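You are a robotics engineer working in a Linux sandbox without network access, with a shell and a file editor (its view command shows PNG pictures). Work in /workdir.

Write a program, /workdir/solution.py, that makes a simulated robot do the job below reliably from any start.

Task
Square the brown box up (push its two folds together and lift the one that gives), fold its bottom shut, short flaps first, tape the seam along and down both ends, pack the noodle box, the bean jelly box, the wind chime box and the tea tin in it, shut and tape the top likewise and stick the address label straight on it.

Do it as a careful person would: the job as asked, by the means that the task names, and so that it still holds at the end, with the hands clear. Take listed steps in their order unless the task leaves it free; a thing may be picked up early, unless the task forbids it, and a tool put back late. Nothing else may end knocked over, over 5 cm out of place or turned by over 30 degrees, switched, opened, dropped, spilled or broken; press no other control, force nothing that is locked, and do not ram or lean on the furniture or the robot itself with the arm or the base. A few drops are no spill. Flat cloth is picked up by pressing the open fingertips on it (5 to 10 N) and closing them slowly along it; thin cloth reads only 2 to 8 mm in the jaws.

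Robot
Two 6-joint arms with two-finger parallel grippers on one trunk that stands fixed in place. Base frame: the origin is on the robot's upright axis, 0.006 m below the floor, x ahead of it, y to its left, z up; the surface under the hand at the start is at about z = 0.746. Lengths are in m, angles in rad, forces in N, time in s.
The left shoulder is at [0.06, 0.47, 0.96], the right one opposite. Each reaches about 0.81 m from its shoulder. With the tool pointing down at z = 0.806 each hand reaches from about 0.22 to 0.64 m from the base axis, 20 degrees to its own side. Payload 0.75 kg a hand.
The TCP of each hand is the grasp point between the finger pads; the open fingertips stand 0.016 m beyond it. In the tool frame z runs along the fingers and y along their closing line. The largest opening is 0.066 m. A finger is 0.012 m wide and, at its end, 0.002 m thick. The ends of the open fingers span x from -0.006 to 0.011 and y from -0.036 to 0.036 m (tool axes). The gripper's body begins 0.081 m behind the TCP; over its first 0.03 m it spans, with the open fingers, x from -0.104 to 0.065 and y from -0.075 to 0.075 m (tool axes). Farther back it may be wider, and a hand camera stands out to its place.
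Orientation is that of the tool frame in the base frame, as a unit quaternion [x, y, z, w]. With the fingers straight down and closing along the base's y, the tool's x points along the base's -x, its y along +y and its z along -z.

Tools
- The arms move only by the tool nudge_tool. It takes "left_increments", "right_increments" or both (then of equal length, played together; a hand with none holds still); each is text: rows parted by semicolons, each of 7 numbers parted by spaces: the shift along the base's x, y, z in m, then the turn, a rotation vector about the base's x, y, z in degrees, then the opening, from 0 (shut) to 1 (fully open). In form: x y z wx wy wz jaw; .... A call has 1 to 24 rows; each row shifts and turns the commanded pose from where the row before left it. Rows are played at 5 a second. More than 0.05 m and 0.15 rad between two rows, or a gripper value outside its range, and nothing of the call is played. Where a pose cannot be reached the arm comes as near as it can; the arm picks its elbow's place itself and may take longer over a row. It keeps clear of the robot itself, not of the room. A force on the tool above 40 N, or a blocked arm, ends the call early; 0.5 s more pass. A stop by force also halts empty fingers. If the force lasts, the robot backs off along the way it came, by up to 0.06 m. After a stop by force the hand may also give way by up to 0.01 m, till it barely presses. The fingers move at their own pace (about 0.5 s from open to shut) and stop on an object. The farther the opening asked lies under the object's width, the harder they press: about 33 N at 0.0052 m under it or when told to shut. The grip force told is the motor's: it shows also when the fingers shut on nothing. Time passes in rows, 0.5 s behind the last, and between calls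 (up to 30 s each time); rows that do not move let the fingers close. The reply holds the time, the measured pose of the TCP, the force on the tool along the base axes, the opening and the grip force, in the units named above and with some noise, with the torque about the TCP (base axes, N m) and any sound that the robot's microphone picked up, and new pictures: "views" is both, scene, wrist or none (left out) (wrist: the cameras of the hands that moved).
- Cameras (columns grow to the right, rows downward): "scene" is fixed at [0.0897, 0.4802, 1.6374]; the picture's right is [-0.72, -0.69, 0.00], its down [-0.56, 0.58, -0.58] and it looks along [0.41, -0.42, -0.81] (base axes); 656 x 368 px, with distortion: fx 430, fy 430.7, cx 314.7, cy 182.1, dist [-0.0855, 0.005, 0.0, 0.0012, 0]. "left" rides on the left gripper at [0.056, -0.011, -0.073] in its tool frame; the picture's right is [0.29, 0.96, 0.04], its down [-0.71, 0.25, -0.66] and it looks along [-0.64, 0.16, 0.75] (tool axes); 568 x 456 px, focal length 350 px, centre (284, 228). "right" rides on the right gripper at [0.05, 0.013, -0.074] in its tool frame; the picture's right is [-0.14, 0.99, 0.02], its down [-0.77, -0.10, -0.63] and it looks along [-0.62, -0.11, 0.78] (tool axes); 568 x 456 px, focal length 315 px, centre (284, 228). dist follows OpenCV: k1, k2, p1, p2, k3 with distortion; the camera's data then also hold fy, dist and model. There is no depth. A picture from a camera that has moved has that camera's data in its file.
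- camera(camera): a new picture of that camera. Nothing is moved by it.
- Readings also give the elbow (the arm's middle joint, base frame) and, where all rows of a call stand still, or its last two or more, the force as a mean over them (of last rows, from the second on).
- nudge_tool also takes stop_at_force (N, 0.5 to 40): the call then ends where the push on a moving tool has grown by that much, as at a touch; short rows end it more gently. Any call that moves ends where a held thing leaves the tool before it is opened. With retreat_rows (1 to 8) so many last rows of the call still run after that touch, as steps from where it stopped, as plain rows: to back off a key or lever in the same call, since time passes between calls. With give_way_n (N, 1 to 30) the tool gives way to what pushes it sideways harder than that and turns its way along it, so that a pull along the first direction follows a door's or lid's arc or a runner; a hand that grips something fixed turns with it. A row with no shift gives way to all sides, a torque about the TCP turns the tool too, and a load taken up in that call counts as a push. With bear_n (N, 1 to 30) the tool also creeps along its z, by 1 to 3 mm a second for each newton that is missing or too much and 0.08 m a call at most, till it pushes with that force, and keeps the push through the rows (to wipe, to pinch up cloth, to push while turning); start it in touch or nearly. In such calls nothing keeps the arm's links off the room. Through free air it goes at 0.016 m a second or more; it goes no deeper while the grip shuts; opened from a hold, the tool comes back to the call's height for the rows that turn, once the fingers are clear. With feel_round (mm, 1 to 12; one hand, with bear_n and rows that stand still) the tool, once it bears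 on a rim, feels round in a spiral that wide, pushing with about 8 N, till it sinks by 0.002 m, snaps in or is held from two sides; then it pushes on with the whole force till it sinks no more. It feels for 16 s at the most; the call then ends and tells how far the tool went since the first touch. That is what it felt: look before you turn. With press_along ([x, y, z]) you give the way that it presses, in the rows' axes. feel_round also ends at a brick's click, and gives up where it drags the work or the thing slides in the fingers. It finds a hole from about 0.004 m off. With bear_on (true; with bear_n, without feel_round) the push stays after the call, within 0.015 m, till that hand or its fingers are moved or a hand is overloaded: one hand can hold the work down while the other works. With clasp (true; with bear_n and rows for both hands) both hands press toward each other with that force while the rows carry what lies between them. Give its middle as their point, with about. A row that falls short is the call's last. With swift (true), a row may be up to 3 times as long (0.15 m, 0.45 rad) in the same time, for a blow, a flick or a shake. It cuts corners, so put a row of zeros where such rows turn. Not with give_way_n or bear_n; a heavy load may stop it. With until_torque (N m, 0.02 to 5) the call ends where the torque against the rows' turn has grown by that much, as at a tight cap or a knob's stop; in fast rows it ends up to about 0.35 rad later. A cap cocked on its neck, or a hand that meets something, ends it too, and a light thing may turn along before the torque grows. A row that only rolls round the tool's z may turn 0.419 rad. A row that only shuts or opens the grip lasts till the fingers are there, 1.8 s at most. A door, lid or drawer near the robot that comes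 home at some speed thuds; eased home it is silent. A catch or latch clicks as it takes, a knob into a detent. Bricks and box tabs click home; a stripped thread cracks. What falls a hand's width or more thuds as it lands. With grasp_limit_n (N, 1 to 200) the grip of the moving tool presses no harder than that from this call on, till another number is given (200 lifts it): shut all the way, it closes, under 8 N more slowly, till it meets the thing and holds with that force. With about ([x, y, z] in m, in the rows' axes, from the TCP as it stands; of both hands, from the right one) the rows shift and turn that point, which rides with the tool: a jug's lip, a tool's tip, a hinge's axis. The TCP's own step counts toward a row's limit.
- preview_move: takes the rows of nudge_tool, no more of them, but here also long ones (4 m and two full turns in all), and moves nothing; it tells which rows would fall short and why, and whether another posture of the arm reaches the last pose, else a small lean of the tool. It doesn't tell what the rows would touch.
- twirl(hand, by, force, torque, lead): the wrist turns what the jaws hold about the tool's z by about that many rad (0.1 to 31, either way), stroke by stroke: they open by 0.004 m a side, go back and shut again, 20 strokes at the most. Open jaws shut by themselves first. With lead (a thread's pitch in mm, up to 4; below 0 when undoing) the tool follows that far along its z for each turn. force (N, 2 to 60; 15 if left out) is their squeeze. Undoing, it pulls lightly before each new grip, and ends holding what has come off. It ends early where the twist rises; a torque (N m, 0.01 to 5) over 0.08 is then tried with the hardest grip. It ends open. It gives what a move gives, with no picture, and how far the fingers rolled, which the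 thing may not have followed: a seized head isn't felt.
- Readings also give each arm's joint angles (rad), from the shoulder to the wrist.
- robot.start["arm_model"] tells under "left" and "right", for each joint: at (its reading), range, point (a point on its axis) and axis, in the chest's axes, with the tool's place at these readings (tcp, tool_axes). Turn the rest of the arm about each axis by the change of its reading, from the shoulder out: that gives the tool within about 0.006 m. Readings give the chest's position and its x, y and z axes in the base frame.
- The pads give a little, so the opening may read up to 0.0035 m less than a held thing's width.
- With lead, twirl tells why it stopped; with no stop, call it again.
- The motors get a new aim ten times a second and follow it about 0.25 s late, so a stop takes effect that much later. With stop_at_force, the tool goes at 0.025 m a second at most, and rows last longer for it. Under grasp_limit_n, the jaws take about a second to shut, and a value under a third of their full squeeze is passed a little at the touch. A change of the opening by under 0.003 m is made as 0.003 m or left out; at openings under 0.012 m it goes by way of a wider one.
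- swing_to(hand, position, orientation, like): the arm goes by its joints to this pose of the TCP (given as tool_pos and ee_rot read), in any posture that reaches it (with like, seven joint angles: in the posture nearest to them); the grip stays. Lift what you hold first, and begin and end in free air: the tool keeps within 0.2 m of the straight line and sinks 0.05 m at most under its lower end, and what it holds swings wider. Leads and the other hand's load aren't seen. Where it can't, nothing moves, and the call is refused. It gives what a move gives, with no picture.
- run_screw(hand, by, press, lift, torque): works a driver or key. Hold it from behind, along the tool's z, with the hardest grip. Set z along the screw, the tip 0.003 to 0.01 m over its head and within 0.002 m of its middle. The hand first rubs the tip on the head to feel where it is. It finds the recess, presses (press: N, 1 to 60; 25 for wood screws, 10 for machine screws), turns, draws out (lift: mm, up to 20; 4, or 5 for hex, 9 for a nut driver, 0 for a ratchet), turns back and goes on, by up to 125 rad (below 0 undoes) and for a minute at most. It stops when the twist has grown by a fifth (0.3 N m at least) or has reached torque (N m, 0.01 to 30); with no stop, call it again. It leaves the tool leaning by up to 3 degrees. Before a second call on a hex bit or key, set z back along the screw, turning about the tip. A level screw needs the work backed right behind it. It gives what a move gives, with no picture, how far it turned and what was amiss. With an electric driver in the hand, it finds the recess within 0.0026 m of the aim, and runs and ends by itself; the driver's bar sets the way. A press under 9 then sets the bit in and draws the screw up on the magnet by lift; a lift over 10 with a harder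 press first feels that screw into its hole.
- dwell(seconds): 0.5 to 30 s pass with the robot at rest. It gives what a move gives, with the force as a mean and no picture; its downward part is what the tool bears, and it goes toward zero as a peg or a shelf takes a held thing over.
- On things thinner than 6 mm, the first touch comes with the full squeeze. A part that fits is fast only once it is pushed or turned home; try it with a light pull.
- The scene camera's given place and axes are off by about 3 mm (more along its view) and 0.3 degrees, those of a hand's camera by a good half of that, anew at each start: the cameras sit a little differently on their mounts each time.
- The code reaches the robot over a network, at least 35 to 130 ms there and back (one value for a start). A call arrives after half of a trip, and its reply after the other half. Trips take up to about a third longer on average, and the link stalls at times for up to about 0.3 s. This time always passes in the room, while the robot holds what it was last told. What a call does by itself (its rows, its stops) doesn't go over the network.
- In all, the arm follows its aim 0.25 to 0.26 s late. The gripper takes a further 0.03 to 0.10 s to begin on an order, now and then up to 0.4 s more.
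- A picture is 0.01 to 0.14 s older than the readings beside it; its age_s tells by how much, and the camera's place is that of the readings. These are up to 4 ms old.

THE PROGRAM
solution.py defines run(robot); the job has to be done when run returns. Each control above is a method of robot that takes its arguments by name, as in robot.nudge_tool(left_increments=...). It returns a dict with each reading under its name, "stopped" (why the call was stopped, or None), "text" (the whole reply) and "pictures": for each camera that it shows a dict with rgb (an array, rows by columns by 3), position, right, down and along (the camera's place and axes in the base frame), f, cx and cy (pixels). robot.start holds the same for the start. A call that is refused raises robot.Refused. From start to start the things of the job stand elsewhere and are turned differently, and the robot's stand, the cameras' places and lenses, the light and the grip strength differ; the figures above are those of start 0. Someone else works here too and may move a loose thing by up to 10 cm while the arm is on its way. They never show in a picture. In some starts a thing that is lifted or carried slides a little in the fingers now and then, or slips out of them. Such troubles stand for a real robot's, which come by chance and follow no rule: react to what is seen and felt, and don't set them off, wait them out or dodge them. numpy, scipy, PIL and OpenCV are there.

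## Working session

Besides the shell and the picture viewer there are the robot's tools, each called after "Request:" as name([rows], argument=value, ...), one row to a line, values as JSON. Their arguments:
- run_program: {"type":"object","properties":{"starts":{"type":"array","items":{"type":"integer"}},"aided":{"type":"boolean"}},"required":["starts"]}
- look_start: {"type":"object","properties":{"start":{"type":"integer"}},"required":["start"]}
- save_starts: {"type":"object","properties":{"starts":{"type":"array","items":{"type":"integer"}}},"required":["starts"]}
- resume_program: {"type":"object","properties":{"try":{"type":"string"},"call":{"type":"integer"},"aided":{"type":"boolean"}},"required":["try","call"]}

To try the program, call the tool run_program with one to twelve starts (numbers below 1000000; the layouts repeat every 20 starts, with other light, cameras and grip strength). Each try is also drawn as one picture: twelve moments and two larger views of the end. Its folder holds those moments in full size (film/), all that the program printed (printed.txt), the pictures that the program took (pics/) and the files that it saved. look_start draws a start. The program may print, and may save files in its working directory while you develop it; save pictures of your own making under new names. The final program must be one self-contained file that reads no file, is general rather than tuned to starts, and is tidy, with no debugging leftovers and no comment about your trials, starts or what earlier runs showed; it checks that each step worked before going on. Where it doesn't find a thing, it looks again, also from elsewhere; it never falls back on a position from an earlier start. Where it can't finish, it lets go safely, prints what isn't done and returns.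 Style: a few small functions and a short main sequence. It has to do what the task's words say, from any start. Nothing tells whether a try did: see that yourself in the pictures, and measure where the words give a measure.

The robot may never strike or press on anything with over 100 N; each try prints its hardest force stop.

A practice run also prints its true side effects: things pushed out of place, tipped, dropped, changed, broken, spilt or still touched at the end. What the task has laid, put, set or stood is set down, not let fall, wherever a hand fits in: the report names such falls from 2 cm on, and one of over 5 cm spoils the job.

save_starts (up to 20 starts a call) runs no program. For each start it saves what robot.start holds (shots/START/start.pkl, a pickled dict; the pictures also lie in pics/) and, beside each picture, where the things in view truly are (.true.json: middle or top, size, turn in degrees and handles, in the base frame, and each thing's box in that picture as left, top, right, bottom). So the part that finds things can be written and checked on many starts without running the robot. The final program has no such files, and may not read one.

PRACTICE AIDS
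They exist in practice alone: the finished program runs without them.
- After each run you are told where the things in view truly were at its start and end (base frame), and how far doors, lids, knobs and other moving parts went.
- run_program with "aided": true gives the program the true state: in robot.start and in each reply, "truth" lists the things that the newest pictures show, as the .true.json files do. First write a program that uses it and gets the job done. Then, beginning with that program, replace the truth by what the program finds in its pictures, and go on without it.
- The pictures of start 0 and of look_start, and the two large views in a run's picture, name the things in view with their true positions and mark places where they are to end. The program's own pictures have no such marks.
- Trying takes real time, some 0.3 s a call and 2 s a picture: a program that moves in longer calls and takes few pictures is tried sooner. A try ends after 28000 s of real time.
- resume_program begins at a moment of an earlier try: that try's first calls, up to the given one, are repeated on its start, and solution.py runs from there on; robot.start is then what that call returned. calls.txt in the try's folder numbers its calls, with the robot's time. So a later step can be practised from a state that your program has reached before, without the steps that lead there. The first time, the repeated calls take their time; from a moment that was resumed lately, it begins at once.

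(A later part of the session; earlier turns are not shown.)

```bash
cd /workdir && cat src/c_view.py src/d_things.py
```

```text
# ---------------------------------------------------------------- pictures

MAP_CELL = 0.004
MAP = np.stack(np.meshgrid(np.arange(0.1, 0.9, MAP_CELL), np.arange(-0.75, 0.75, MAP_CELL), [0]), -1)[:, :, 0]


def camera_pose(picture):
    axes = np.column_stack([picture["right"], picture["down"], picture["along"]])
    return pose(picture["position"], Rotation.from_matrix(axes).as_matrix())


def ramp(values, zero, one):
    return np.clip((values - zero) / (one - zero), 0, 1)


def sample(image, pixels):
    """The image's values at a grid of pixels, NaN outside it."""
    grid = np.clip(pixels, -9, 9999).astype(np.float32)
    return cv2.remap(np.float32(image), grid[..., 0], grid[..., 1], cv2.INTER_LINEAR, borderValue=(np.nan,) * 3)


class View:
    """A picture with its camera and with the arms' readings at that moment."""

    def __init__(self, picture, arms, arm=None):
        self.raw = np.asarray(picture["rgb"])
        self.f = vec(picture["f"], picture.get("fy", picture["f"]))
        self.c = vec(picture["cx"], picture["cy"]) - 0.5
        self.dist = np.array(picture.get("dist", np.zeros(5)), float)
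        self.told, self.arm = camera_pose(picture), arm
        self.states = {other: (other.reading, other.width, other.cargo) for other in arms}
        self.white = np.ones(3)
        self.correct(BASE)

    def correct(self, scene_error):
        """Put the camera where it truly is."""
        if self.arm:
            reading = self.states[self.arm][0]
            self.T = self.arm.fk(reading + self.arm.offset) @ inv(self.arm.fk(reading)) @ self.told @ self.arm.mount_error
        else:
            self.T = self.told @ scene_error

    def project(self, points):
        v = (points - self.T[:3, 3]) @ self.T[:3, :3]
        depth = np.maximum(v[..., 2], 1e-3)
        x, y = v[..., 0] / depth, v[..., 1] / depth
        k1, k2, p1, p2, k3 = self.dist
        r2 = np.minimum(x * x + y * y, 2.0)
        gain = 1 + r2 * (k1 + r2 * (k2 + r2 * k3))
        return np.stack([x * gain + 2 * p1 * x * y + p2 * (r2 + 2 * x * x),
                         y * gain + p1 * (r2 + 2 * y * y) + 2 * p2 * x * y], -1) * self.f + self.c

    def cover(self, bodies):
        """The pixels that convex bodies, each given by its corners, take up."""
        mask = np.zeros(self.raw.shape[:2], np.uint8)
        for corners in bodies:
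            if apply(inv(self.T), corners)[:, 2].min() > -0.02:
                hull = cv2.convexHull(np.int32(np.clip(self.project(corners), -3e4, 3e4) * 8))
                cv2.fillConvexPoly(mask, hull, 1, shift=3)
        return mask

    def hidden(self, blocks=(), cargo=True):
        """The pixels that show the robot or one of the blocks."""
        bodies = [block.corners for block in blocks]
        for arm, (reading, width, held) in self.states.items():
            q = reading + arm.offset
            parts = finger_parts(width) + PALM * (arm is not self.arm) + [block.corners for block in held] * cargo
            bodies += [apply(arm.fk(q), part) for part in parts]
            bodies += [limb.corners for limb in arm.limbs(q) if arm is not self.arm]
        return cv2.dilate(self.cover(bodies), np.ones((7, 7) if self.arm else (3, 3))) > 0

    def table_grey(self, height):
        """Colours of the grey pixels in the middle of the table, each scaled to a mean of 1."""
        grid = MAP[70:290:2, 50:140:2] + height * Z
        colours = sample(np.where(self.hidden()[..., None], np.nan, self.raw), self.project(grid)).reshape(-1, 3)
        high, low = colours.max(1), colours.min(1)
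        colours = colours[(high < 248) & (low > 55) & (high < 1.45 * low)]
        return colours / colours.mean(1, keepdims=True)

    @cached_property
    def rgb(self):
        return np.float32(np.minimum(self.raw / self.white, 255 / self.white.max()))

    @cached_property
    def tint(self):
        """Hue (0 red, 60 yellow, 120 green, 240 blue) and strength of each pixel's colour."""
        r, g, b = cv2.split(np.log(cv2.GaussianBlur(self.rgb, (0, 0), 0.7) + 12))
        return cv2.cartToPolar(r - (g + b) / 2, (g - b) * 0.866, angleInDegrees=True)[::-1]

    @cached_property
    def lightness(self):
        """Each pixel's brightness against that of the picture's light parts."""
        grey = self.rgb.max(2)
        return grey / np.percentile(grey, 88)


def tinted(hue, spread, weakest, strongest=9.0):
    """A colour: a function that tells for each pixel of a view how like it is, from 0 to 1."""
    def likeness(view):
        hues, strength = view.tint
        return (ramp(np.abs(wrap(hues - hue)), spread + 8, spread) * ramp(strength, 0.55 * weakest, weakest)
                * ramp(strength, 1.25 * strongest, strongest))
    return likeness


def dark(view):
    return ramp(view.lightness, 0.72, 0.58) * ramp(view.tint[1], 0.42, 0.3)


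def not_dark(view):
    return 1 - dark(view)


def white(view):
    return ramp(view.lightness, 0.72, 0.86) * ramp(view.tint[1], 0.2, 0.12)


def printed(view):
    """Dark strokes on a light ground."""
    ground = cv2.morphologyEx(view.lightness, cv2.MORPH_CLOSE, np.ones((17, 17)))
    ink = ramp(view.lightness / ground, 0.8, 0.55) * ramp(ground, 0.7, 0.85) * ramp(view.tint[1], 0.25, 0.15)
    return ramp(cv2.blur(ink, (7, 7)), 0, 0.4)


def either(*colours):
    return lambda view: np.max([colour(view) for colour in colours], axis=0)


def both(*colours):
    return lambda view: np.min([colour(view) for colour in colours], axis=0)


def filled(colour):
    """The colour's patches together with what is printed on them."""
    def likeness(view):
        patches = cv2.morphologyEx(np.uint8(colour(view) > 0.5), cv2.MORPH_CLOSE, np.ones((3, 3)))
        result = np.zeros(patches.shape, np.float32)
        for contour in cv2.findContours(patches, cv2.RETR_EXTERNAL, cv2.CHAIN_APPROX_SIMPLE)[0]:
            hull, (x, y, w, h) = cv2.convexHull(contour), cv2.boundingRect(contour)
            if patches[y:y + h, x:x + w].sum() > 0.22 * cv2.contourArea(hull):
                cv2.fillConvexPoly(result, hull, 1)
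        return result
    return likeness


def from_above(views, colour, hidden, height):
    """How much of the colour each view shows in each cell of the map, taken at that height; NaN where it is not seen."""
    return np.array([sample(np.where(mask, np.nan, colour(view)), view.project(MAP + height * Z))
                     for view, mask in zip(views, hidden)])


def search(views, marks, hidden, yaws, allowed=1):
    """The few places (x, y and yaw) where a thing is most likely to lie.

    The marks are (block, colour) pairs of the thing at the origin. Each should show its colour, and its surroundings not.
    """
    maps = []
    for block, colour in marks:
        seen = from_above(views, colour, hidden, block.T[2, 3])
        maps.append(np.float32((np.nansum(seen, 0) + 0.05) / (np.isfinite(seen).sum(0) + 0.3)) ** 2)
    peaks = []
    for yaw in yaws:
        score = allowed
        for (block, _), likeness in zip(marks, maps):
            outline = apply(turn(Z, yaw), block.corners)[:, :2] / MAP_CELL
            half = int(np.abs(outline).max()) + 8
            inside = np.zeros((2 * half + 1,) * 2, np.float32)
            cv2.fillConvexPoly(inside, cv2.convexHull(np.int32((outline + half) * 8)), 1, shift=3)
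            around = cv2.dilate(inside, np.ones((15, 15))) - cv2.dilate(inside, np.ones((7, 7)))
            contrast = cv2.filter2D(likeness, -1, inside / inside.sum() - 1.7 * around / around.sum())
            score = score * (np.maximum(contrast, 0) + 0.02)
        cell = np.unravel_index(score.argmax(), score.shape)
        peaks.append(vec(score[cell], *MAP[cell][:2], yaw))
    places = []
    for peak in sorted(peaks, key=lambda peak: -peak[0]):
        if all(np.abs((peak[1:] - place) / (0.03, 0.03, 14)).max() > 1 for place in places):
            places.append(peak[1:])
    return places[:5]


def outline_points(view, bodies, hidden, merged):
    """Points on the visible outline of convex bodies, as weights on their corners, and the outward directions there."""
    pixels = view.project(np.vstack(bodies))
    count = len(pixels)
    weights, normals, first = [np.zeros((0, count))], [np.zeros((0, 2))], 0
    for corners in bodies:
        hull = first + cv2.convexHull(np.float32(pixels[first:first + len(corners)]), returnPoints=False)[:, 0]
        first += len(corners)
        for i, j in zip(hull, np.roll(hull, -1)):
            edge = pixels[j] - pixels[i]
            if 1.5 < norm(edge) < 3000:
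                t = np.linspace(0, 1, 2 * int(norm(edge) / 7) + 3)[1::2]
                weights.append(np.zeros((len(t), count)))
                weights[-1][:, i], weights[-1][:, j] = 1 - t, t
                normals.append(np.tile(unit((edge[1], -edge[0])), (len(t), 1)))
    weights, normals = np.vstack(weights), np.vstack(normals)
    if len(weights):
        at = view.project(weights @ np.vstack(bodies))[None]
        keep = (sample(hidden, at)[0] == 0) & (sample(view.cover(bodies * merged), at + 2.5 * normals)[0] < 0.3)
        weights, normals = weights[keep], normals[keep]
    return weights, normals


def find_edges(view, likeness, pixels, normals, reach, merged):
    """How far out along each normal the colour ends; NaN where it is not seen to end."""
    steps = np.arange(-reach - 5.0, reach + 6.0)
    lines = pixels[:, None] + normals[:, None] * steps[:, None]
    beside = normals[:, None, ::-1] * (1.5, -1.5)
    like = sample(likeness, lines)
    rgb = np.mean([sample(view.rgb, lines + k * beside) for k in (-1, 0, 1)], axis=0)
    middle = np.arange(5, len(steps) - 5)
    inside, outside = (np.max([like[:, middle + side * k] for k in ks], axis=0) for side, ks in ((-1, (2, 3)), (1, (3,))))
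    slope = np.nan_to_num(np.linalg.norm(np.gradient(rgb, axis=1), axis=2))
    sharp = np.sqrt(slope[:, middle] / (slope[:, middle] + 12))
    score = np.nan_to_num(inside - merged * outside) * sharp * (1 - 0.15 * np.abs(steps[middle]) / reach)
    score *= (slope[:, middle] >= slope[:, middle - 1]) & (slope[:, middle] >= slope[:, middle + 1])
    rows, best = np.arange(len(pixels)), middle[score.argmax(1)]
    before, peak, after = (slope[rows, best + k] for k in (-1, 0, 1))
    fraction = np.clip((before - after) / (2 * (before + after - 2 * peak) - 1e-6), -0.5, 0.5)
    return np.where(score.max(1) > 0.22, steps[best] + fraction, np.nan)


Fit = namedtuple("Fit", "values seen agreed share")


def fit(views, blocks_of, guess, doubt, colour, hidden, reaches=(16, 10, 5, 3, 2), merged=True):
    """Adjust the values until the outline of blocks_of(values) lies on the colour's edges in the views.

    doubt tells how far off each guess may be. Unless they are merged, each block has an outline of its own.
    The result also tells how many outline points each view shows, how many of them agree, and their share in all.
    """
    likeness = [np.where(mask, np.nan, colour(view)) for view, mask in zip(views, hidden)]

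    def bodies_at(change):
        return [block.corners for block in blocks_of(guess + change * doubt)]

    def misses(change):
        corners = np.vstack(bodies_at(change))
        return [np.sum((view.project(weights @ corners) - edge) * normals, axis=1) for view, weights, normals, edge in marks]

    def residuals(change):
        miss = np.nan_to_num(np.concatenate(misses(change))) / scale
        return np.r_[np.sign(miss) * np.sqrt(np.log1p(miss ** 2)) * 0.5, change]

    change = np.zeros(len(guess))
    for reach in reaches:
        bodies, marks, scale = bodies_at(change), [], max(reach / 4, 0.7)
        for view, like, mask in zip(views, likeness, hidden):
            weights, normals = outline_points(view, bodies, mask, merged)
            edge = view.project(weights @ np.vstack(bodies))
            if len(edge):
                edge += normals * find_edges(view, like, edge, normals, reach if view.arm else reach // 3 + 2, merged)[:, None]
            marks.append((view, weights, normals, edge))
        change = least_squares(residuals, change, max_nfev=6, ftol=1e-3).x
    seen, agreed = np.transpose([(len(miss), np.sum(np.abs(miss) < 2)) for miss in misses(change)])
    return Fit(guess + change * doubt, seen, agreed, agreed.sum() / (seen.sum() + 10))


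# ---------------------------------------------------------------- the things of the job

BROWN = tinted(36, 13, 0.26, 0.62)
CARD, FLAP = 0.004, 0.0813
SHORT, LONG = [0, 2], [1, 3]  # the walls, counted round the box from the one on its +x side
HALF = (0.115, 0.08, 0.115, 0.08)  # from the box's middle to the inside of each wall
HINGE = (0.0465, 0.0505, 0.0465, 0.0505)  # from the middle of each wall to its flaps


class Carton:
    """The brown box. Its x runs along the seams and its z toward the end that is being worked on."""

    def __init__(self, T, corner=2.0, upper=(0, 0, 0, 0), lower=(0, 0, 0, 0)):
        self.T, self.corner = T, corner  # the corner angle is 90 when the box is square
        self.upper, self.lower = vec(*upper), vec(*lower)  # how far each flap is folded inward

    def wall(self, k):
        """The frame in the middle of a wall's inner face, with x outward."""
        if k in SHORT:
            return self.T @ turn(Z, 90 * k) @ level(HALF[k], 0, 0, self.corner - 90)
        return self.T @ turn(Z, 90 * k) @ shift(HALF[k] * sin(self.corner), -HALF[k] * cos(self.corner), 0)

    def walls(self):
        return [span(self.wall(k), (0, -HALF[k - 1], -HINGE[k]), (CARD, HALF[k - 1], HINGE[k])) for k in range(4)]

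    def rim(self, k, end=1):
        return self.wall(k) @ shift(0, 0, end * HINGE[k])

    def hinge(self, k, end=1):
        """The frame in the middle of a flap's crease, with the flap along its z and x out of its outer face."""
        return self.rim(k, end) @ turn(Y, -self.upper[k] if end > 0 else self.lower[k])

    def flaps(self, end):
        return [span(self.hinge(k, end), (0, 0.0027 - HALF[k - 1], 0), (CARD, HALF[k - 1] - 0.0027, end * FLAP))
                for k in range(4)]

    def blocks(self):
        return self.walls() + self.flaps(1) + self.flaps(-1)

    def at(self, T):
        return Carton(T, self.corner, self.upper, self.lower)

    def resting(self, height):
        """The same box, raised or lowered so that it rests on that height."""
        return self.at(shift(0, 0, height - min(block.corners[:, 2].min() for block in self.blocks())) @ self.T)


def lying_carton(x, y, table, yaw, corner):
    return Carton(level(x, y, table + CARD + HALF[1] * sin(corner), yaw) @ turn(X, 90), corner)


BLUE, WINE = tinted(217, 12, 0.3), tinted(-1, 16, 0.27, 0.62)
CREAM = both(tinted(48, 16, 0.11, 0.3), lambda view: ramp(view.lightness, 0.4, 0.55))
GREEN, GOLD, MINT = tinted(103, 20, 0.2), tinted(52, 12, 0.25), tinted(145, 18, 0.15)
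RED, ORANGE = tinted(2, 13, 0.62), tinted(35, 11, 0.75)


class Kind:
    """A loose thing. Its frame is on the table; the fingers close along its y."""

    size, yaws = vec(), range(0, 180, 5)
    spins, pitches = (0, 180), (0, 10, -10, 20, -20, 30, -30, 45, 60)  # how the hand may be turned and leant on it
    force, weight, merged = 12, 1.0, True

    def __init__(self, name, colour, **traits):
        self.__dict__.update(name=name, colour=colour, **traits)

    def bulk(self, size):
        """The room that it takes up."""
        return [Block(shift(0, 0, size[2] / 2), size, CUBE if len(self.yaws) > 1 else DRUM)]

    def body(self, size):
        """The parts whose outline, in its colour, tells exactly where it is."""
        return self.bulk(size)

    @cached_property
    def marks(self):
        """The parts, with their colours, that tell it from other things."""
        return [(self.bulk(self.size)[0], filled(self.colour))]

    def hold(self, size):
        """Where the fingertips take it."""
        return vec(0, 0, size[2] - 0.02)

    def openings(self, size):
        return [min(size[1] + play, OPEN) for play in (0.015, 0.009)]


class Thing(namedtuple("Thing", "kind T size")):
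    def blocks(self):
        return [block.moved(self.T) for block in self.kind.bulk(self.size)]


def patch(width, height, shape=CUBE):
    return Block(shift(0, 0, height), vec(width, width, 0), shape)


NOODLES = Kind("noodle box", BLUE, size=vec(0.17, 0.05, 0.032))
JELLY = Kind("bean jelly box", WINE, size=vec(0.125, 0.044, 0.03))
CHIME = Kind("wind chime box", either(CREAM, white), size=vec(0.055, 0.055, 0.054), spins=(0, 90, 180, 270),
             yaws=range(0, 90, 5), marks=[(patch(0.054, 0.02), filled(CREAM)), (patch(0.024, 0.054), printed)], merged=False,
             body=lambda size: [Block(shift(0, 0, size[2] / 2), size), Block(shift(0, 0, size[2]), size * (1, 1, 0))])
TIN = Kind("tea tin", either(GREEN, GOLD), size=vec(0.05, 0.05, 0.07), spins=range(0, 360, 30), yaws=(0,),
           marks=[(patch(0.05, 0.015, DRUM), filled(GREEN)), (patch(0.05, 0.066, DRUM), filled(GOLD))])

HANDLE = span(BASE, (-0.153, -0.028, 0.014), (-0.023, -0.006, 0.044))
ROLL = span(BASE, (-0.017, -0.045, 0.005), (0.091, 0.063, 0.054), DRUM)
HUB = span(BASE, (-0.001, -0.029, 0.054), (0.075, 0.047, 0.055), DRUM)
ROLLER = span(BASE, (0.1295, -0.0625, 0.003), (0.1535, -0.0385, 0.055), DRUM)
NOSE = span(BASE, (0.06, -0.055, 0.0), (0.14, -0.015, 0.055))
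GUN = Kind("tape gun", either(RED, ORANGE), yaws=range(0, 360, 6), spins=(0,), pitches=(0,), force=200, weight=4.7,
           marks=[(HUB, RED), (HANDLE, RED)], body=lambda size: [ROLL, HANDLE], openings=lambda size: [0.04],
           bulk=lambda size: [ROLL, ROLLER, NOSE, HANDLE], hold=lambda size: vec(-0.037, -0.017, 0.021))

SHEET = span(BASE, (-0.038, -0.057, 0.075), (0.038, 0.057, 0.0755))
HEADER = span(BASE, (-0.038, 0.037, 0.075), (0.038, 0.057, 0.075))
FEEDER = span(BASE, (-0.06, -0.033, 0), (0.06, 0.085, 0.075))
LABEL = Kind("address label", either(white, MINT), yaws=range(0, 360, 6), body=lambda size: [SHEET],
             marks=[(SHEET, either(white, MINT)), (HEADER, MINT), (FEEDER, filled(dark))], bulk=lambda size: [SHEET, FEEDER])
```

```bash
cd /workdir && cat src/e_bench.py src/f_hands.py
```

```text
# ---------------------------------------------------------------- looking

CEILING = 0.085  # nothing loose stands higher on the table; the hands travel above it
DEPTH = 0.47  # of the part of the table that is worked on
SPOTS = {"left": [(0.43, 0.0), (0.35, 0.3), (0.58, 0.3), (0.42, 0.48)], "right": [(0.43, -0.06), (0.33, -0.33), (0.52, -0.42)]}


def slight(change):
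    return pose(change[:3], rot(change[3:]))


class Bench(Motion):
    """The robot with what it knows of the table and of the things on it."""

    def __init__(self, robot):
        super().__init__(robot)
        self.table = shift(0.3, 0, 0.746)  # a pose on its front edge, with x inward
        self.clutter = np.zeros((0, 3))
        self.box, self.things = None, {}
        self.scene_camera = Block(camera_pose(robot.start["pictures"]["scene"]), vec(0.12, 0.06, 0.06))
        self.scene_error, self.greys = BASE, {}

    def room(self):
        """The robot's platform, the scene camera and the back of the table."""
        return [span(BASE, (-0.4, -0.6, 0), (0.17, 0.6, 0.83)), self.scene_camera,
                span(self.table, (DEPTH + 0.02, -1, 0), (1, 1, 0.3))]

    def top(self, height=0.0):
        return span(self.table, (0, -1, -0.3), (1, 1, height))

    def loose(self, but=None):
        return [block for kind, thing in self.things.items() if kind is not but for block in thing.blocks()]

    def carton(self):
        return self.box.blocks() if self.box else []

    def headroom(self, T):
        """How far a hand at T has to rise to be above all that is around it, with what it holds."""
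        near = [block for block in self.carton() if block.gaps(T[None, :3, 3]) < 0.15]
        return max(max(block.corners[:, 2].max() for block in near + [self.top(CEILING)]) + 0.085 - T[2, 3], 0.04)

    def reach(self, arm, plan):
        """Bring the hand to the first pose of a plan."""
        if plan.cost > 2:
            raise Trouble(f"the {arm.name} hand has no room or no reach")
        arm.opening = arm.opening if arm.cargo else plan.opening
        self.travel(arm, plan.q, self.room() + self.carton() + [self.top(CEILING)])

    def snap(self, arm=None):
        """A picture by a hand's camera or by the scene camera."""
        name = arm.name if arm else "scene"
        self.wait(0.5)
        view = View(self.robot.camera(camera=name)["pictures"][name], self.arms, arm)
        view.correct(self.scene_error)
        self.greys[name] = (self.greys.get(name, [np.ones((1, 3))]) + [view.table_grey(self.table[2, 3])])[:10]
        view.white = np.median(np.vstack(self.greys[name]), axis=0)
        return view

    def look(self, arm, target, side=0, elevation=55, distance=0.33, roll=0):
        """A picture of a point, taken about so far round from the arm's own direction and so steeply."""
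        def way_of(opening, aside, steeper, farther):
            bearing = np.degrees(np.arctan2(*(target - arm.shoulder)[1::-1])) + (side + aside) * arm.sign
            gaze = (turn(Z, bearing) @ turn(Y, elevation + steeper))[:3, 0]
            eye = pointing(target - (distance + farther) * gaze, gaze, np.cross(Z, gaze)) @ turn(Z, roll * arm.sign)
            return [eye @ inv(pointing(arm.camera[:3, 3], (0.005, 0, 0.03) - arm.camera[:3, 3], Y))]

        other = self.other(arm)
        blocks = self.room() + self.carton() + [self.top(CEILING + 0.02)] + other.blocks(other.q)
        self.reach(arm, arm.choose(way_of, blocks, opening=[OPEN], aside=(0, 15, -15, 30, -30), steeper=(0, -8, 8, -16),
                                   farther=(0, 0.04, 0.08)))
        return self.snap(arm)

    def scan(self):
        """Pictures of the whole table."""
        views = []
        for arm in self.free_arms():
            views += [self.look(arm, vec(*spot, self.table[2, 3]), 0, 62, 0.43) for spot in SPOTS[arm.name]]
            self.park(arm)
        return views + [self.snap()]

    def park(self, arm):
        self.reach(arm, Plan(0, PARKED, None, OPEN, None))

    def calibrate(self, views):
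        """Find the flat box, and learn from pictures of it how far off the joints' readings and the cameras are."""
        flat = span(shift(0, 0, self.table[2, 3]), (-0.195, -0.13, 0), (0.195, 0.13, 0.01))
        x, y, yaw = search(views, [(flat, BROWN)], [view.hidden() for view in views], range(-180, 0, 4))[0]
        close = []
        for arm in self.arms:
            for side, elevation, roll in ((45, 55, -30), (0, 45, -90), (0, 52, 0), (-45, 55, 30), (0, 45, 90)):
                close.append(self.look(arm, vec(x, y, flat.T[2, 3]), side, elevation, 0.36, roll))
            self.park(arm)
        close.append(self.snap())

        def blocks_of(values):
            self.scene_error = slight(values[4:10])
            for arm, errors in zip(self.arms, values[10:].reshape(2, 12)):
                arm.offset, arm.mount_error = errors[:6], slight(errors[6:])
            for view in close:
                view.correct(self.scene_error)
            return lying_carton(*values[:4], 2).blocks()

        per_arm = [0.025, 0.004, 0.004, 0.05, 0.03, 0.04, 0.0015, 0.0015, 0.0025, 0.003, 0.003, 0.003]
        doubt = vec(0.02, 0.02, 0.012, 5, 0.003, 0.003, 0.005, 0.005, 0.005, 0.005, *per_arm * 2)
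        result = fit(close, blocks_of, vec(x, y, self.table[2, 3], yaw, *[0] * 30), doubt, BROWN,
                     [view.hidden() for view in close], (70, 40, 20, 8, 4, 2))
        blocks_of(result.values)
        for view in views:
            view.correct(self.scene_error)
        self.box, self.table = lying_carton(*result.values[:4], 2), shift(self.table[0, 3], 0, result.values[2])
        return result

    def find_edge(self, views):
        """Find the table's front edge, before which the floor shows dark."""
        seen = from_above(views, dark, [view.hidden() for view in views], self.table[2, 3])
        darkness = np.nansum(seen - 0.5, 0) / (np.isfinite(seen).sum(0) + 0.5) * (np.abs(MAP[..., 1]) < 0.42)
        yaws, depths = np.arange(-15, 16), np.arange(0, 0.5, MAP_CELL)
        before = np.cumsum([np.histogram(MAP @ turn(Z, yaw)[:3, 0], depths, weights=darkness)[0] for yaw in yaws], axis=1)
        i, j = np.unravel_index(before.argmax(), before.shape)
        self.table = turn(Z, yaws[i]) @ shift(depths[j + 1], 0, self.table[2, 3])

    def locate(self, kind, views, near=None):
        """The likeliest place of a thing in the views, and the share of its outline that agrees with it."""
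        inward = apply(inv(self.table), MAP)[..., 0]
        allowed = (0 < inward) & (inward < DEPTH)
        if near:
            allowed &= np.linalg.norm(MAP[..., :2] - near.T[:2, 3], axis=2) < 0.15
        marks = [(block.moved(shift(0, 0, self.table[2, 3])), colour) for block, colour in kind.marks]
        places = search(views, marks, [view.hidden() for view in views], kind.yaws, allowed)
        return max((self.refine(Thing(kind, level(x, y, self.table[2, 3], yaw), kind.size), views) for x, y, yaw in places),
                   key=lambda found: found[1])

    def refine(self, thing, views, size_doubt=0.05, reaches=(16, 10, 5, 3, 2)):
        def thing_of(values):
            return Thing(kind, level(*values[:2], thing.T[2, 3], values[2]), values[3:])

        kind = thing.kind
        result = fit(views, lambda values: [block.moved(thing_of(values).T) for block in kind.body(values[3:])],
                     vec(*thing.T[:2, 3], yaw_of(thing.T), *thing.size), vec(0.015, 0.015, 15, *kind.size * size_doubt),
                     kind.colour, [view.hidden() for view in views], reaches, kind.merged)
        return thing_of(result.values), result.share

    def find(self, kind):
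        """Look closely at a thing: where it was, then from other sides, then wherever a scan shows it."""
        for sides in ((-25, 25), (50, 0), (-25, 25), (-50, 0)):
            old = self.things[kind]
            arm = self.nearest_arm(old.T)
            views = [self.look(arm, old.T[:3, 3] + 0.03 * Z, side, 58, 0.3) for side in sides]
            self.things[kind], share = self.locate(kind, views, old)
            if share > 0.62:
                return self.things[kind]
            self.things[kind] = self.locate(kind, self.scan())[0] if sides[0] > 0 else old
        raise Trouble(f"the {kind.name} is not to be found")

    def free_arms(self):
        return [arm for arm in self.arms if not (arm.busy or arm.cargo)]

    def nearest_arm(self, T):
        return min(self.free_arms(), key=lambda arm: norm(T[:3, 3] - arm.shoulder))

    def find_box(self, corner=0.1, flaps=0.1):
        """Look at the box, which is about as expected, from both sides. The arguments tell how unsure its angles are."""
        def box_of(values):
            T = shift(*values[:2], 0) @ pose(old.T[:3, 3]) @ turn(Z, values[2]) @ pose(0, old.T[:3, :3])
            return Carton(T, old.corner + values[3], old.upper + values[4:8], old.lower + values[8:]).resting(self.table[2, 3])

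        old, views = self.box, []
        for side, elevation in ((0, 45), (25, 35), (-25, 55)):
            views += [self.look(arm, old.T[:3, 3], side, elevation, 0.38) for arm in self.free_arms()] + [self.snap()]
            result = fit(views, lambda values: box_of(values).blocks(), np.zeros(12),
                         vec(0.02, 0.02, 8, corner, *[flaps] * 4, *[3] * 4), either(BROWN, ORANGE),
                         [view.hidden(self.loose()) for view in views], (40, 24, 12, 6, 3, 2))
            if result.share > 0.6:
                self.box = box_of(result.values)
                return self.box
        raise Trouble("the box is not as it should be")

    def survey(self):
        """Find the table and everything on it."""
        for arm in self.arms:
            self.swing(arm, PARKED)
        for _ in range(3):
            views = self.scan()
            if self.calibrate(views).share > 0.7:
                break
        else:
            raise Trouble("the flat box is not to be found")
        self.find_edge(views)
        for kind in (NOODLES, JELLY, CHIME, TIN, GUN, LABEL):
            self.things[kind], share = self.locate(kind, views)
            if share < 0.5:
                self.find(kind)
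        bare = from_above(views, lambda view: not_dark(view) * (view.tint[1] < 0.12), [view.hidden() for view in views], self.table[2, 3])
        cells = MAP[np.nan_to_num(bare).max(0) < 0.5] + self.table[2, 3] * Z
        self.clutter = cells[np.min([block.gaps(cells) for block in self.loose() + self.carton()], axis=0) > 0.04]


# ---------------------------------------------------------------- taking and putting things

ABOVE = CEILING + 0.03


class Missed(Trouble):
    """A thing was not where the hand went for it, or did not stay in the fingers."""


def raised(T, height):
    return shift(0, 0, height) @ T


def hold_on(thing, spin):
    """The level frame at the place where the fingertips take a thing."""
    return thing.T @ shift(thing.kind.hold(thing.size)) @ turn(Z, spin)


def grasp(hold, pitch):
    return tip_at(hold, (0, 0, 0), (sin(pitch), 0, -cos(pitch)), Y)


def take(bench, arm, kind, plan):
    """Check from close by that a thing is still there, and shut the fingers on it."""
    bench.reach(arm, plan)
    thing, spin, pitch = bench.things[kind], plan.choice["spin"], plan.choice["pitch"]
    bench.go(arm, raised(grasp(hold_on(thing, spin), pitch), 0.045))
    bench.settle(arm)
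    seen, share = bench.refine(thing, [bench.snap(arm)], 0.001, (30, 16, 8, 4, 3))
    if share < 0.4 or max(apart(seen.T, thing.T) / (0.012, 0.12)) > 1:
        raise Missed(f"the {kind.name} has moved")
    T = grasp(hold_on(seen, spin), pitch)
    bench.go(arm, raised(T, 0.032), speed=0.05)
    bench.settle(arm)
    bench.go(arm, T, speed=0.04)
    bench.grip([arm], 0, kind.force)
    arm.carry([block.moved(inv(T)) for block in seen.blocks()], kind.weight)
    if abs(arm.width + 0.001 - np.ptp(arm.cargo[-1].corners[:, 1])) > 0.006:
        raise Missed(f"the fingers did not shut well on the {kind.name}")
    bench.things[kind] = seen
    return T


def put(bench, arm, kind, taken_at, T, opening):
    """Set down what was taken with the tool at taken_at, with the tool at T, and let go."""
    bench.go(arm, raised(T, 0.012), speed=0.06)
    bench.go(arm, raised(T, -0.002), speed=0.025)
    bench.grip([arm], opening)
    arm.carry()
    bench.things[kind] = bench.things[kind]._replace(T=T @ inv(taken_at) @ bench.things[kind].T)


def let_go(bench, arm):
    """Open the hand and lift it clear."""
    arm.carry()
    if arm.lost:
        bench.swing(arm, arm.q)
    bench.grip([arm], min(arm.width + 0.012, OPEN))
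    bench.go(arm, raised(arm.aim, bench.headroom(arm.aim)))


def again(bench, attempt, *arguments):
    """Make an attempt at handling a thing, and make it anew where the thing was missed."""
    for last in (False, False, False, True):
        try:
            return attempt(bench, *arguments)
        except Missed:
            if last:
                raise
            let_go(bench, min(bench.arms, key=lambda arm: (not arm.cargo, arm.at[2, 3])))


def transfer(bench, kind, moves_for):
    """Take a thing and set it down elsewhere. moves_for(thing) lists functions from its hold to where that may go."""
    def way_of(opening, spin, pitch, move):
        there = grasp(move(hold_on(thing, spin)), pitch)
        here = grasp(hold_on(thing, spin), pitch)
        return [raised(here, ABOVE), here] + [raised(there, up) for up in (bench.headroom(there), 0.04, 0)]

    thing = bench.find(kind)
    arm = bench.nearest_arm(thing.T)
    plan = arm.choose(way_of, bench.room() + bench.loose(kind), bench.carton() + thing.blocks(),
                      opening=kind.openings(thing.size), spin=kind.spins, pitch=kind.pitches, move=moves_for(thing))
    taken_at = take(bench, arm, kind, plan)
    bench.go(arm, raised(taken_at, 0.03), speed=0.03)
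    bench.go(arm, plan.way[0])
    bench.reach(arm, plan._replace(q=arm.ik(plan.way[2], arm.goal)))
    bench.go(arm, plan.way[3])
    bench.settle(arm)
    put(bench, arm, kind, taken_at, plan.way[4], min(plan.opening, arm.width + 0.01))
    bench.go(arm, plan.way[2])


def set_aside(bench, kind, points):
    """Move a thing to the nearest free place that is out of the way of a hand that is to pass through the points."""
    def moves_for(thing):
        own = np.vstack([block.skin for block in thing.blocks()])
        others = bench.loose(kind) + bench.carton() + bench.room() + [span(bench.table, (-1, -1, -1), (-0.01, 1, 1))]
        avoided = np.vstack([points[points[:, 2] < own[:, 2].max() + 0.01], bench.clutter])
        steps = [vec(cos(bearing), sin(bearing), 0) * length for bearing in range(0, 360, 15) for length in np.arange(0.02, 0.25, 0.015)]
        steps.sort(key=lambda step: norm(step) - 20 * min(clearance(avoided - step, thing.blocks()) + 0.01,
                                                          clearance(own + step, others), 0.022))
        return [shift(step).dot for step in steps[:3]]

    again(bench, transfer, kind, moves_for)


def prepare(bench, hands, stages, **ranges):
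    """Bring the hands to the first of some stages; hands[arm](arm, *stage, **choice) is the pose of each at a stage.

    For each hand the choice from the ranges is made that suits all stages best, and things that are in the way even
    so are first set aside. The result is a function that takes the hands on through stages, in step.
    """
    def best(arm, blocks):
        return arm.choose(lambda opening, **choice: [hands[arm](arm, *stage, **choice) for stage in stages],
                          bench.room() + blocks, [bench.top()], **ranges)

    def advance(further, speed=0.07):
        bench.move({arm: [hands[arm](arm, *stage, **choices[arm]) for stage in further] for arm in hands}, speed)

    for arm in hands:
        if best(arm, bench.loose()).cost > 0.6:
            plan = best(arm, bench.things[LABEL].blocks())
            points = np.vstack([arm.hand_points(T, plan.opening) for T in plan.way])
            for kind, thing in bench.things.items():
                if kind is not LABEL and clearance(points, thing.blocks()) < 0.006:
                    set_aside(bench, kind, points)
    choices = {}
    for arm in hands:
        plan = best(arm, bench.loose())
        bench.reach(arm, plan)
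        choices[arm] = {name: value for name, value in plan.choice.items() if name != "opening"}
    return advance
```

```bash
cd /workdir && cat src/g_box.py src/h_tape.py
```

```text
# ---------------------------------------------------------------- squaring, turning and folding the box

END, SIDE, TOP = HALF[0] + CARD, HALF[1] + CARD, HINGE[1] + CARD  # the outside of the shut box, from its middle
ACROSS = -90  # the yaw at which each hand has one end of the box before it
KEPT = 0.6  # the share of a bend that a crease keeps
ASLANT = -37  # the yaw at which the right hand can go all along the seam


def left_fold(bench):
    """The frame on the table under the left fold of the lying box, with x toward the right fold."""
    x, y, _ = apply(bench.box.wall(3), (0, -HALF[0], 0))
    return level(x, y, bench.table[2, 3], yaw_of(bench.box.T))


def to_right_fold(corner):
    return 2 * vec(HALF[0] + HALF[1] * cos(corner), 0, HALF[1] * sin(corner))


def find_tube(bench, ground, corner):
    """Find the box that should lie with its left fold on that frame, and tell its corner angle."""
    x, y, _ = apply(ground, to_right_fold(corner) / 2)
    bench.box = lying_carton(x, y, ground[2, 3], yaw_of(ground), corner)
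    return bench.find_box(corner=15).corner


def push_folds(bench, aim_up):
    """Push the folds together and lift the right one. It lies a little off the table and is met aim_up above its underside."""
    def on_fold(arm, corner, force, out=0, up=0, *, along, first_lean, back):
        lean = np.interp(corner, (flat + 8, flat + 15, 85), (first_lean, 35, 30 - 15 * arm.sign))
        up += np.interp(corner, (flat, flat + 8), (aim_up, 0.012) if arm.sign > 0 else (0, 0.01))
        point = to_right_fold(corner) * (arm.sign > 0) + (arm.sign * (out - 0.001), along, up)
        tool = tip_at(slid(corner) @ shift(point) @ turn(X, back), (0, 0, 0), (-arm.sign * sin(lean), 0, -cos(lean)), -arm.sign * Y)
        return arm.pressing(tool @ shift(0.005, 0, 0), -force * arm.sign * ground[:3, :3] @ unit(to_right_fold(corner)))

    def slid(corner):
        return ground @ shift(drift * (cos(flat) - cos(corner)))

    ground, flat = left_fold(bench), max(bench.box.corner, 2)
    drift = vec(0.145, work_spot(bench)[0] - bench.box.T[0, 3], 0)
    approach = [(flat, 0, 0.011, ABOVE), (flat, 0, 0.011, 0.032)]
    squeeze = [(flat, 0, 0.011), (flat, 6), (flat + 8, 7), (flat + 15, 8), (flat + 17, 15)]
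    lift = [(corner, max(11 - corner / 8, 3)) for corner in np.linspace(flat + 24, 80, 9)]
    leave = [(80, 0, 0.02, 0.005), (80, 0, 0.04, 0.04), (80, 0, 0.04, ABOVE)]
    advance = prepare(bench, dict.fromkeys(bench.arms, on_fold), approach + squeeze + lift + leave, opening=[0.04, 0],
                      along=(0, -0.015, 0.015), first_lean=(15, 8, 0), back=(0, 15, 30, 45))
    advance(approach)
    advance(squeeze, 0.03)
    advance(lift, 0.05)
    bench.wait(8)
    advance(leave, 0.04)
    return find_tube(bench, slid(80), 48)


def overbend(bench, farthest):
    """Take the right fold between the fingertips and bring it well past square, since the card springs back."""
    def as_stop(arm, corner, out, force, away, back):
        foot = ground @ shift(-0.005 - out / 3, 0, 0.004) @ turn(X, back)
        return tip_at(foot, (0, 0, 0), (1, 0, -1.05), -Z) @ shift(0, 0, -out - away)

    def on_fold(arm, corner, out, force, away, back):
        slope = max(corner / 2, 20)
        point = to_right_fold(corner) + CARD * Z + (out - inset * cos(slope) + CARD * sin(slope)) * vec(cos(slope), 0, sin(slope))
        tool = tip_at(ground, point, (-cos(slope), 0, -sin(slope)), arm.sign * Z)
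        return arm.pressing(tool, ground[:3, :3] @ vec(-0.4, 0, -1) * force)

    def width(corner):
        return 2 * (inset * sin(corner / 2) + CARD * cos(corner / 2))

    ground, first, inset = left_fold(bench), bench.box.corner, 0.026
    approach = [(first, 0.06, 0, 0.14), (first, 0.02, 0, 0), (first, 0, 0, 0)]
    bend = [(corner, 0, np.interp(corner, (60, 85), (2, 7)), 0) for corner in np.linspace(first, 88, 5)]
    bend += [(corner, 0, 7, 0.19) for corner in np.linspace(88, farthest, 5)]
    unbend = [(corner, 0, 2, 0.19) for corner in np.linspace(farthest, 90, 5)] + [(90, 0.05, 0, 0.14)]
    advance = prepare(bench, {bench.left: as_stop, bench.right: on_fold}, approach + bend + unbend, opening=[0], back=(0, 12, 24))
    bench.grip([bench.right], width(first) + 0.012)
    advance(approach, 0.05)
    for stage in bend:
        bench.right.opening = width(stage[0])
        advance([stage], 0.06)
    bench.wait(10)
    advance(unbend, 0.05)
    return find_tube(bench, ground, 90)


def square_up(bench):
    for aim_up in (0.001, -0.001, 0.003, -0.003, 0.002):
        if push_folds(bench, aim_up) > 28:
            break
    farthest = 130
    for _ in range(4):
        lack = 90 - overbend(bench, farthest)
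        if lack < 3:
            return
        farthest += min(lack * 1.2, 12)
    raise Trouble("the box does not come square")


def work_spot(bench):
    """The place nearest to the robot where the box can be turned round on the table."""
    def drawback(spot):
        return norm(spot - wanted) + 4 * (0.165 - clearance(vec(*spot, bench.table[2, 3] + 0.02)[None], bench.loose(), 0.165))

    wanted = vec(max(0.42, bench.table[0, 3] + 0.135), -0.025)
    return min((wanted + (x, y) for x in np.arange(0, 0.04, 0.01) for y in np.arange(-0.06, 0.06, 0.01)), key=drawback)


def on_work_spot(bench, yaw):
    return bench.box.at(level(*work_spot(bench), 0, yaw)).resting(bench.table[2, 3])


def under_way(bench, last, lift):
    """The box on its way to being like the given one."""
    box = bench.box
    return [Carton(blend(box.T, last.T, t), box.corner, box.upper + t * (last.upper - box.upper),
                   box.lower).resting(bench.table[2, 3] + lift) for t in np.linspace(0, 1, 8)]


def roll_box(bench, last):
    """Lift the box by its ends and roll its near side up. The fingertips hold only while they stand square to the card."""
    def on_end(arm, carton, gap, up, slant):
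        point = arm.sign * (END + 0.001 + gap) * X + upward * (0, 0.035, 0.036 - 0.028 * sin(slant))
        back = upward * (0, sin(slant), cos(slant))
        tool = tip_at(carton.T, point, -arm.sign * X - 0.09 * back, np.cross(arm.sign * X, back))
        return raised(tool, up) if gap else arm.pressing(tool, -9 * arm.sign * carton.T[:3, 0])

    first = bench.box
    upward = np.round(first.T[2, :3] + last.T[2, :3])
    stages = [(first, 0.03, 0.07), (first, 0.018, 0), *[(first, 0, 0)] * 3, *((box, 0, 0) for box in under_way(bench, last, 0.024)),
              (last, 0, 0), (last, 0, 0), (last, 0.012, 0), (last, 0.025, 0.09)]
    prepare(bench, dict.fromkeys(bench.arms, on_end), stages, opening=[0.056], slant=(0, 25, 50, 75))(stages)
    bench.box = last
    bench.find_box(corner=3, flaps=3)


def take_by_flaps(bench, flaps, last, lift=0.0):
    """Pinch a flap with each hand named, and bring the box and these flaps to where they are in the given box."""
    def on_edge(arm, box, out, lean, along, spin):
        point = (CARD / 2, along, FLAP - 0.022 + out)
        return tip_at(box.hinge(flaps[arm]), point, (0, -arm.sign * sin(lean), -cos(lean)), spin * X)

    first, carry = bench.box, [(box, 0) for box in under_way(bench, last, lift) + [last]]
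    advance = prepare(bench, dict.fromkeys(flaps, on_edge), [(first, 0.045)] + carry + [(last, 0.045)], opening=[0.04],
                      lean=(40, 50, 30, 60), along=(0, 0.03, -0.03), spin=(1, -1))
    advance([(first, 0)], 0.04)
    bench.grip(flaps, 0)
    advance(carry, 0.06)
    bench.grip(flaps, 0.03)
    advance([(last, 0.045)], 0.05)
    bench.box = Carton(last.T, last.corner, first.upper + KEPT * (last.upper - first.upper), last.lower)
    bench.find_box(corner=2, flaps=6)


def flip(bench):
    """Turn the box over onto its shut end."""
    x, y = work_spot(bench)
    roll_box(bench, bench.box.at(level(x + 0.04, y, 0, ACROSS) @ turn(X, -90)).resting(bench.table[2, 3]))
    bench.box = Carton(bench.box.T @ turn(X, 180), 90, lower=bench.box.upper)
    upright = on_work_spot(bench, ACROSS)
    upright.upper[SHORT] = -60
    take_by_flaps(bench, {bench.left: 2, bench.right: 0}, upright, 0.015)
    take_by_flaps(bench, {bench.right: 3}, on_work_spot(bench, ASLANT))


def flap_point(angle, face, depth, off):
    """Where the fingertips are when they push a flap in to that angle, in the frame of the rim under it.

    They lie so deep behind the flap's edge: along the flap, or along their own face where that leans farther in.
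    """
    lean = max(angle, face)
    return (FLAP * vec(-sin(angle), 0, cos(angle)) - depth * vec(-sin(lean), 0, cos(lean))
            + (CARD + off) * vec(cos(lean), 0, sin(lean)))


def on_flap(arm, tool, wall, angle, off):
    """The aim for a hand that is to hold a flap at that angle against its spring."""
    return tool if off else arm.pressing(tool, np.interp(angle, (0, 70), (0, -4)) * wall[:3, :3] @ vec(cos(angle), 0, sin(angle)))


def from_behind(wall):
    """The poses of a hand that stands behind a flap and pushes it in with both fingers."""
    def pose_of(arm, angle, off, aside=0, over=0):
        lean = np.interp(angle, (30, 130, 160), (38, 25, 18))
        point = flap_point(angle, 20 - lean, np.interp(angle, (90, 150), (0.024, 0.036)), off + 0.002) + 0.055 * aside * Y
        return on_flap(arm, tip_at(wall, point, (-sin(lean), 0, -cos(lean)), -Y), wall, angle, off)
    return pose_of


def from_beside(wall):
    """The poses of a hand that leans along a flap, pushes it in with the back of one finger and then goes over the seam."""
    def pose_of(arm, angle, off, aside=0, over=0):
        roll = np.interp(angle, (20, 80), (25, 0))
        point = flap_point(angle, 25 - roll, 0.022, off + 0.001) + (-0.057 * over, 0.03 * aside, 0.008 * sin(180 * over))
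        finger = wall @ shift(point) @ turn(Y, roll + 7 * sin(180 * over))
        return on_flap(arm, tip_at(finger, (OPEN / 2 + 0.002, 0, 0), (0, -sin(35), -cos(35)), X), wall, angle, off)
    return pose_of


def sweep(first, last, off=0.0):
    return [(angle, off) for angle in np.linspace(first, last, int(abs(last - first) / 12) + 2)]


def fold_short_flaps(bench):
    """Bend the short flaps of the empty box so far in that they stay level."""
    for overbend in (148, 153, 158):
        hands = {bench.left: from_behind(bench.box.rim(2)), bench.right: from_behind(bench.box.rim(0))}
        advance = prepare(bench, hands, [(-5, 0.03)] + sweep(-5, overbend), opening=[OPEN])
        advance(sweep(-5, overbend))
        bench.wait(9)
        advance(sweep(overbend, 60, 0.001) + [(50, 0.04)])
        bench.box.upper[SHORT] = 90
        if bench.find_box(corner=3, flaps=8).upper[SHORT].min() > 75:
            return
    raise Trouble("the short flaps do not stay down")


def fold_long_flaps(bench):
    """Fold both long flaps together, and leave the left hand astride the seam."""
    hands = {bench.left: from_beside(bench.box.rim(1)), bench.right: from_behind(bench.box.rim(3))}
    stages = sweep(-5, 80) + [(90, 0, 0.3), (90, 0, 1)] + [(90, 0, 1, over) for over in np.linspace(0.2, 1, 5)]
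    prepare(bench, hands, [(-5, 0.03)] + stages, opening=[OPEN])(stages)
    hold_down(bench, from_beside(bench.box.rim(1))(bench.left, 90, 1e-6, 1, 1))
    bench.box.upper[:], bench.box.corner = 90, 90
    bench.go(bench.right, raised(bench.right.aim @ shift(0, 0, -0.04), 0.02))


def hold_down(bench, T):
    """Bear on the shut flaps with the left hand, which should meet them at T."""
    arm = bench.left
    bench.go(arm, arm.pressing(T, -13 * Z), speed=0.04)
    arm.busy = True
    print("hold", (inv(bench.box.T) @ arm.at @ TIP - inv(bench.box.T) @ T @ TIP)[:3, 3])
    if abs((arm.at @ TIP - T @ TIP)[2, 3]) > 0.009:
        raise Trouble("the flaps do not lie level")


# ---------------------------------------------------------------- taping

DOWN_ENDS = 0.062  # how far the roller goes down each end


def rolled(T):
    """The tool pose high over T in which the gun is half turned about its handle, and so cannot droop in the fingers."""
    return raised(T, 0.19) @ TIP @ turn(X, -60) @ inv(TIP)


def take_gun(bench):
    """Take the gun by its handle, and tell the tool's pose in the gun's frame."""
    arm, here = bench.right, grasp(hold_on(bench.find(GUN), 0), 0)
    plan = arm.choose(lambda **_: [raised(here, ABOVE), here], bench.loose(GUN), opening=[0.04], spin=[0], pitch=[0])
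    here = take(bench, arm, GUN, plan)
    bench.go(arm, raised(here, 0.035), speed=0.03)
    bench.travel(arm, arm.ik(rolled(here), arm.goal), bench.room() + bench.carton() + bench.loose(GUN) + [bench.top()])
    return inv(bench.things[GUN].T) @ here


def put_gun(bench, grip, place):
    arm, there = bench.right, place @ grip
    blocks = bench.room() + bench.carton() + bench.loose(GUN) + [bench.top()]
    q = arm.ik(raised(there, 0.035), PARKED)
    bench.travel(arm, arm.ik(rolled(there), q), blocks)
    bench.travel(arm, q, blocks)
    put(bench, arm, GUN, bench.things[GUN].T @ grip, there, 0.04)
    bench.go(arm, raised(there, ABOVE))


def hold_beside_seam(bench):
    """Move the left hand from astride the seam to the edge of the box, where the gun can pass it."""
    def way_of(opening, bearing, lean):
        T = tip_at(box.T @ level(-0.01, 0.066, TOP + 0.002, bearing), (0, 0, 0), (-sin(lean), 0, -cos(lean)), -Y)
        return [raised(T, 0.025), T]

    arm, box = bench.left, bench.box
    lane = span(box.T, (-0.4, -0.2, 0), (0.2, 0.045, 0.4))
    plan = arm.choose(way_of, [lane], opening=[0], bearing=(135, 125, 145, 115), lean=(42, 50, 58))
    bench.go(arm, raised(arm.at, 0.025), speed=0.06)
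    arm.opening = plan.opening
    bench.go(arm, *plan.way)
    hold_down(bench, plan.way[1])


def run_tape(bench, grip):
    """Roll the tape up the far end, along the seam and down the near end, and part it there."""
    def on_box(x, z, side, lean, force, gap=0.0):
        outward = vec(cos(side), 0, sin(side))
        roller = box.T @ pointing(vec(x, 0, z) + (ROLLER.size[0] / 2 + gap) * outward, -Y, X) @ turn(Z, lean)
        return arm.pressing(roller @ inv(ROLLER.T) @ grip, -force * box.T[:3, :3] @ outward, (inv(grip) @ ROLLER.T)[:3, 3])

    arm, box, low = bench.right, bench.box, TOP - DOWN_ENDS
    up = [(END, low, 0, -15, 0, 0.004), (END, low, 0, -15, 5), (END, TOP - 0.002, 0, -15, 5), (END, TOP, 45, -10, 6),
          (END - 0.012, TOP, 90, -5, 8), (0.075, TOP, 90, 0, 8)]
    along = [(0.03, TOP, 90, 8, 8), (-0.03, TOP, 90, 20, 8), (0.015 - END, TOP, 90, 45, 7), (-END - 0.008, TOP, 90, 52, 6),
             (-END, TOP - 0.008, 180, 55, 1), (-END, TOP - 0.008, 180, 55, 6), (-END, low, 180, 55, 6)]
    off = [(-END, low, 180, 55, 0, 0.02), (-END, TOP + 0.07, 180, 30, 0, 0.05)]
    plan = arm.choose(lambda opening: [on_box(*stage) for stage in [(END, TOP + 0.02, 0, -15, 0, 0.04)] + up + along + off],
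                      [], opening=[0])
    bench.reach(arm, plan)
    bench.go(arm, on_box(END, low, 0, -15, 0, 0.02))
    bench.settle(arm)
    bench.go(arm, *(on_box(*stage) for stage in up), speed=0.03)
    hold_beside_seam(bench)
    bench.go(arm, *(on_box(*stage) for stage in along), speed=0.03)
    bench.go(arm, *(on_box(*stage) for stage in off), speed=0.06)
```

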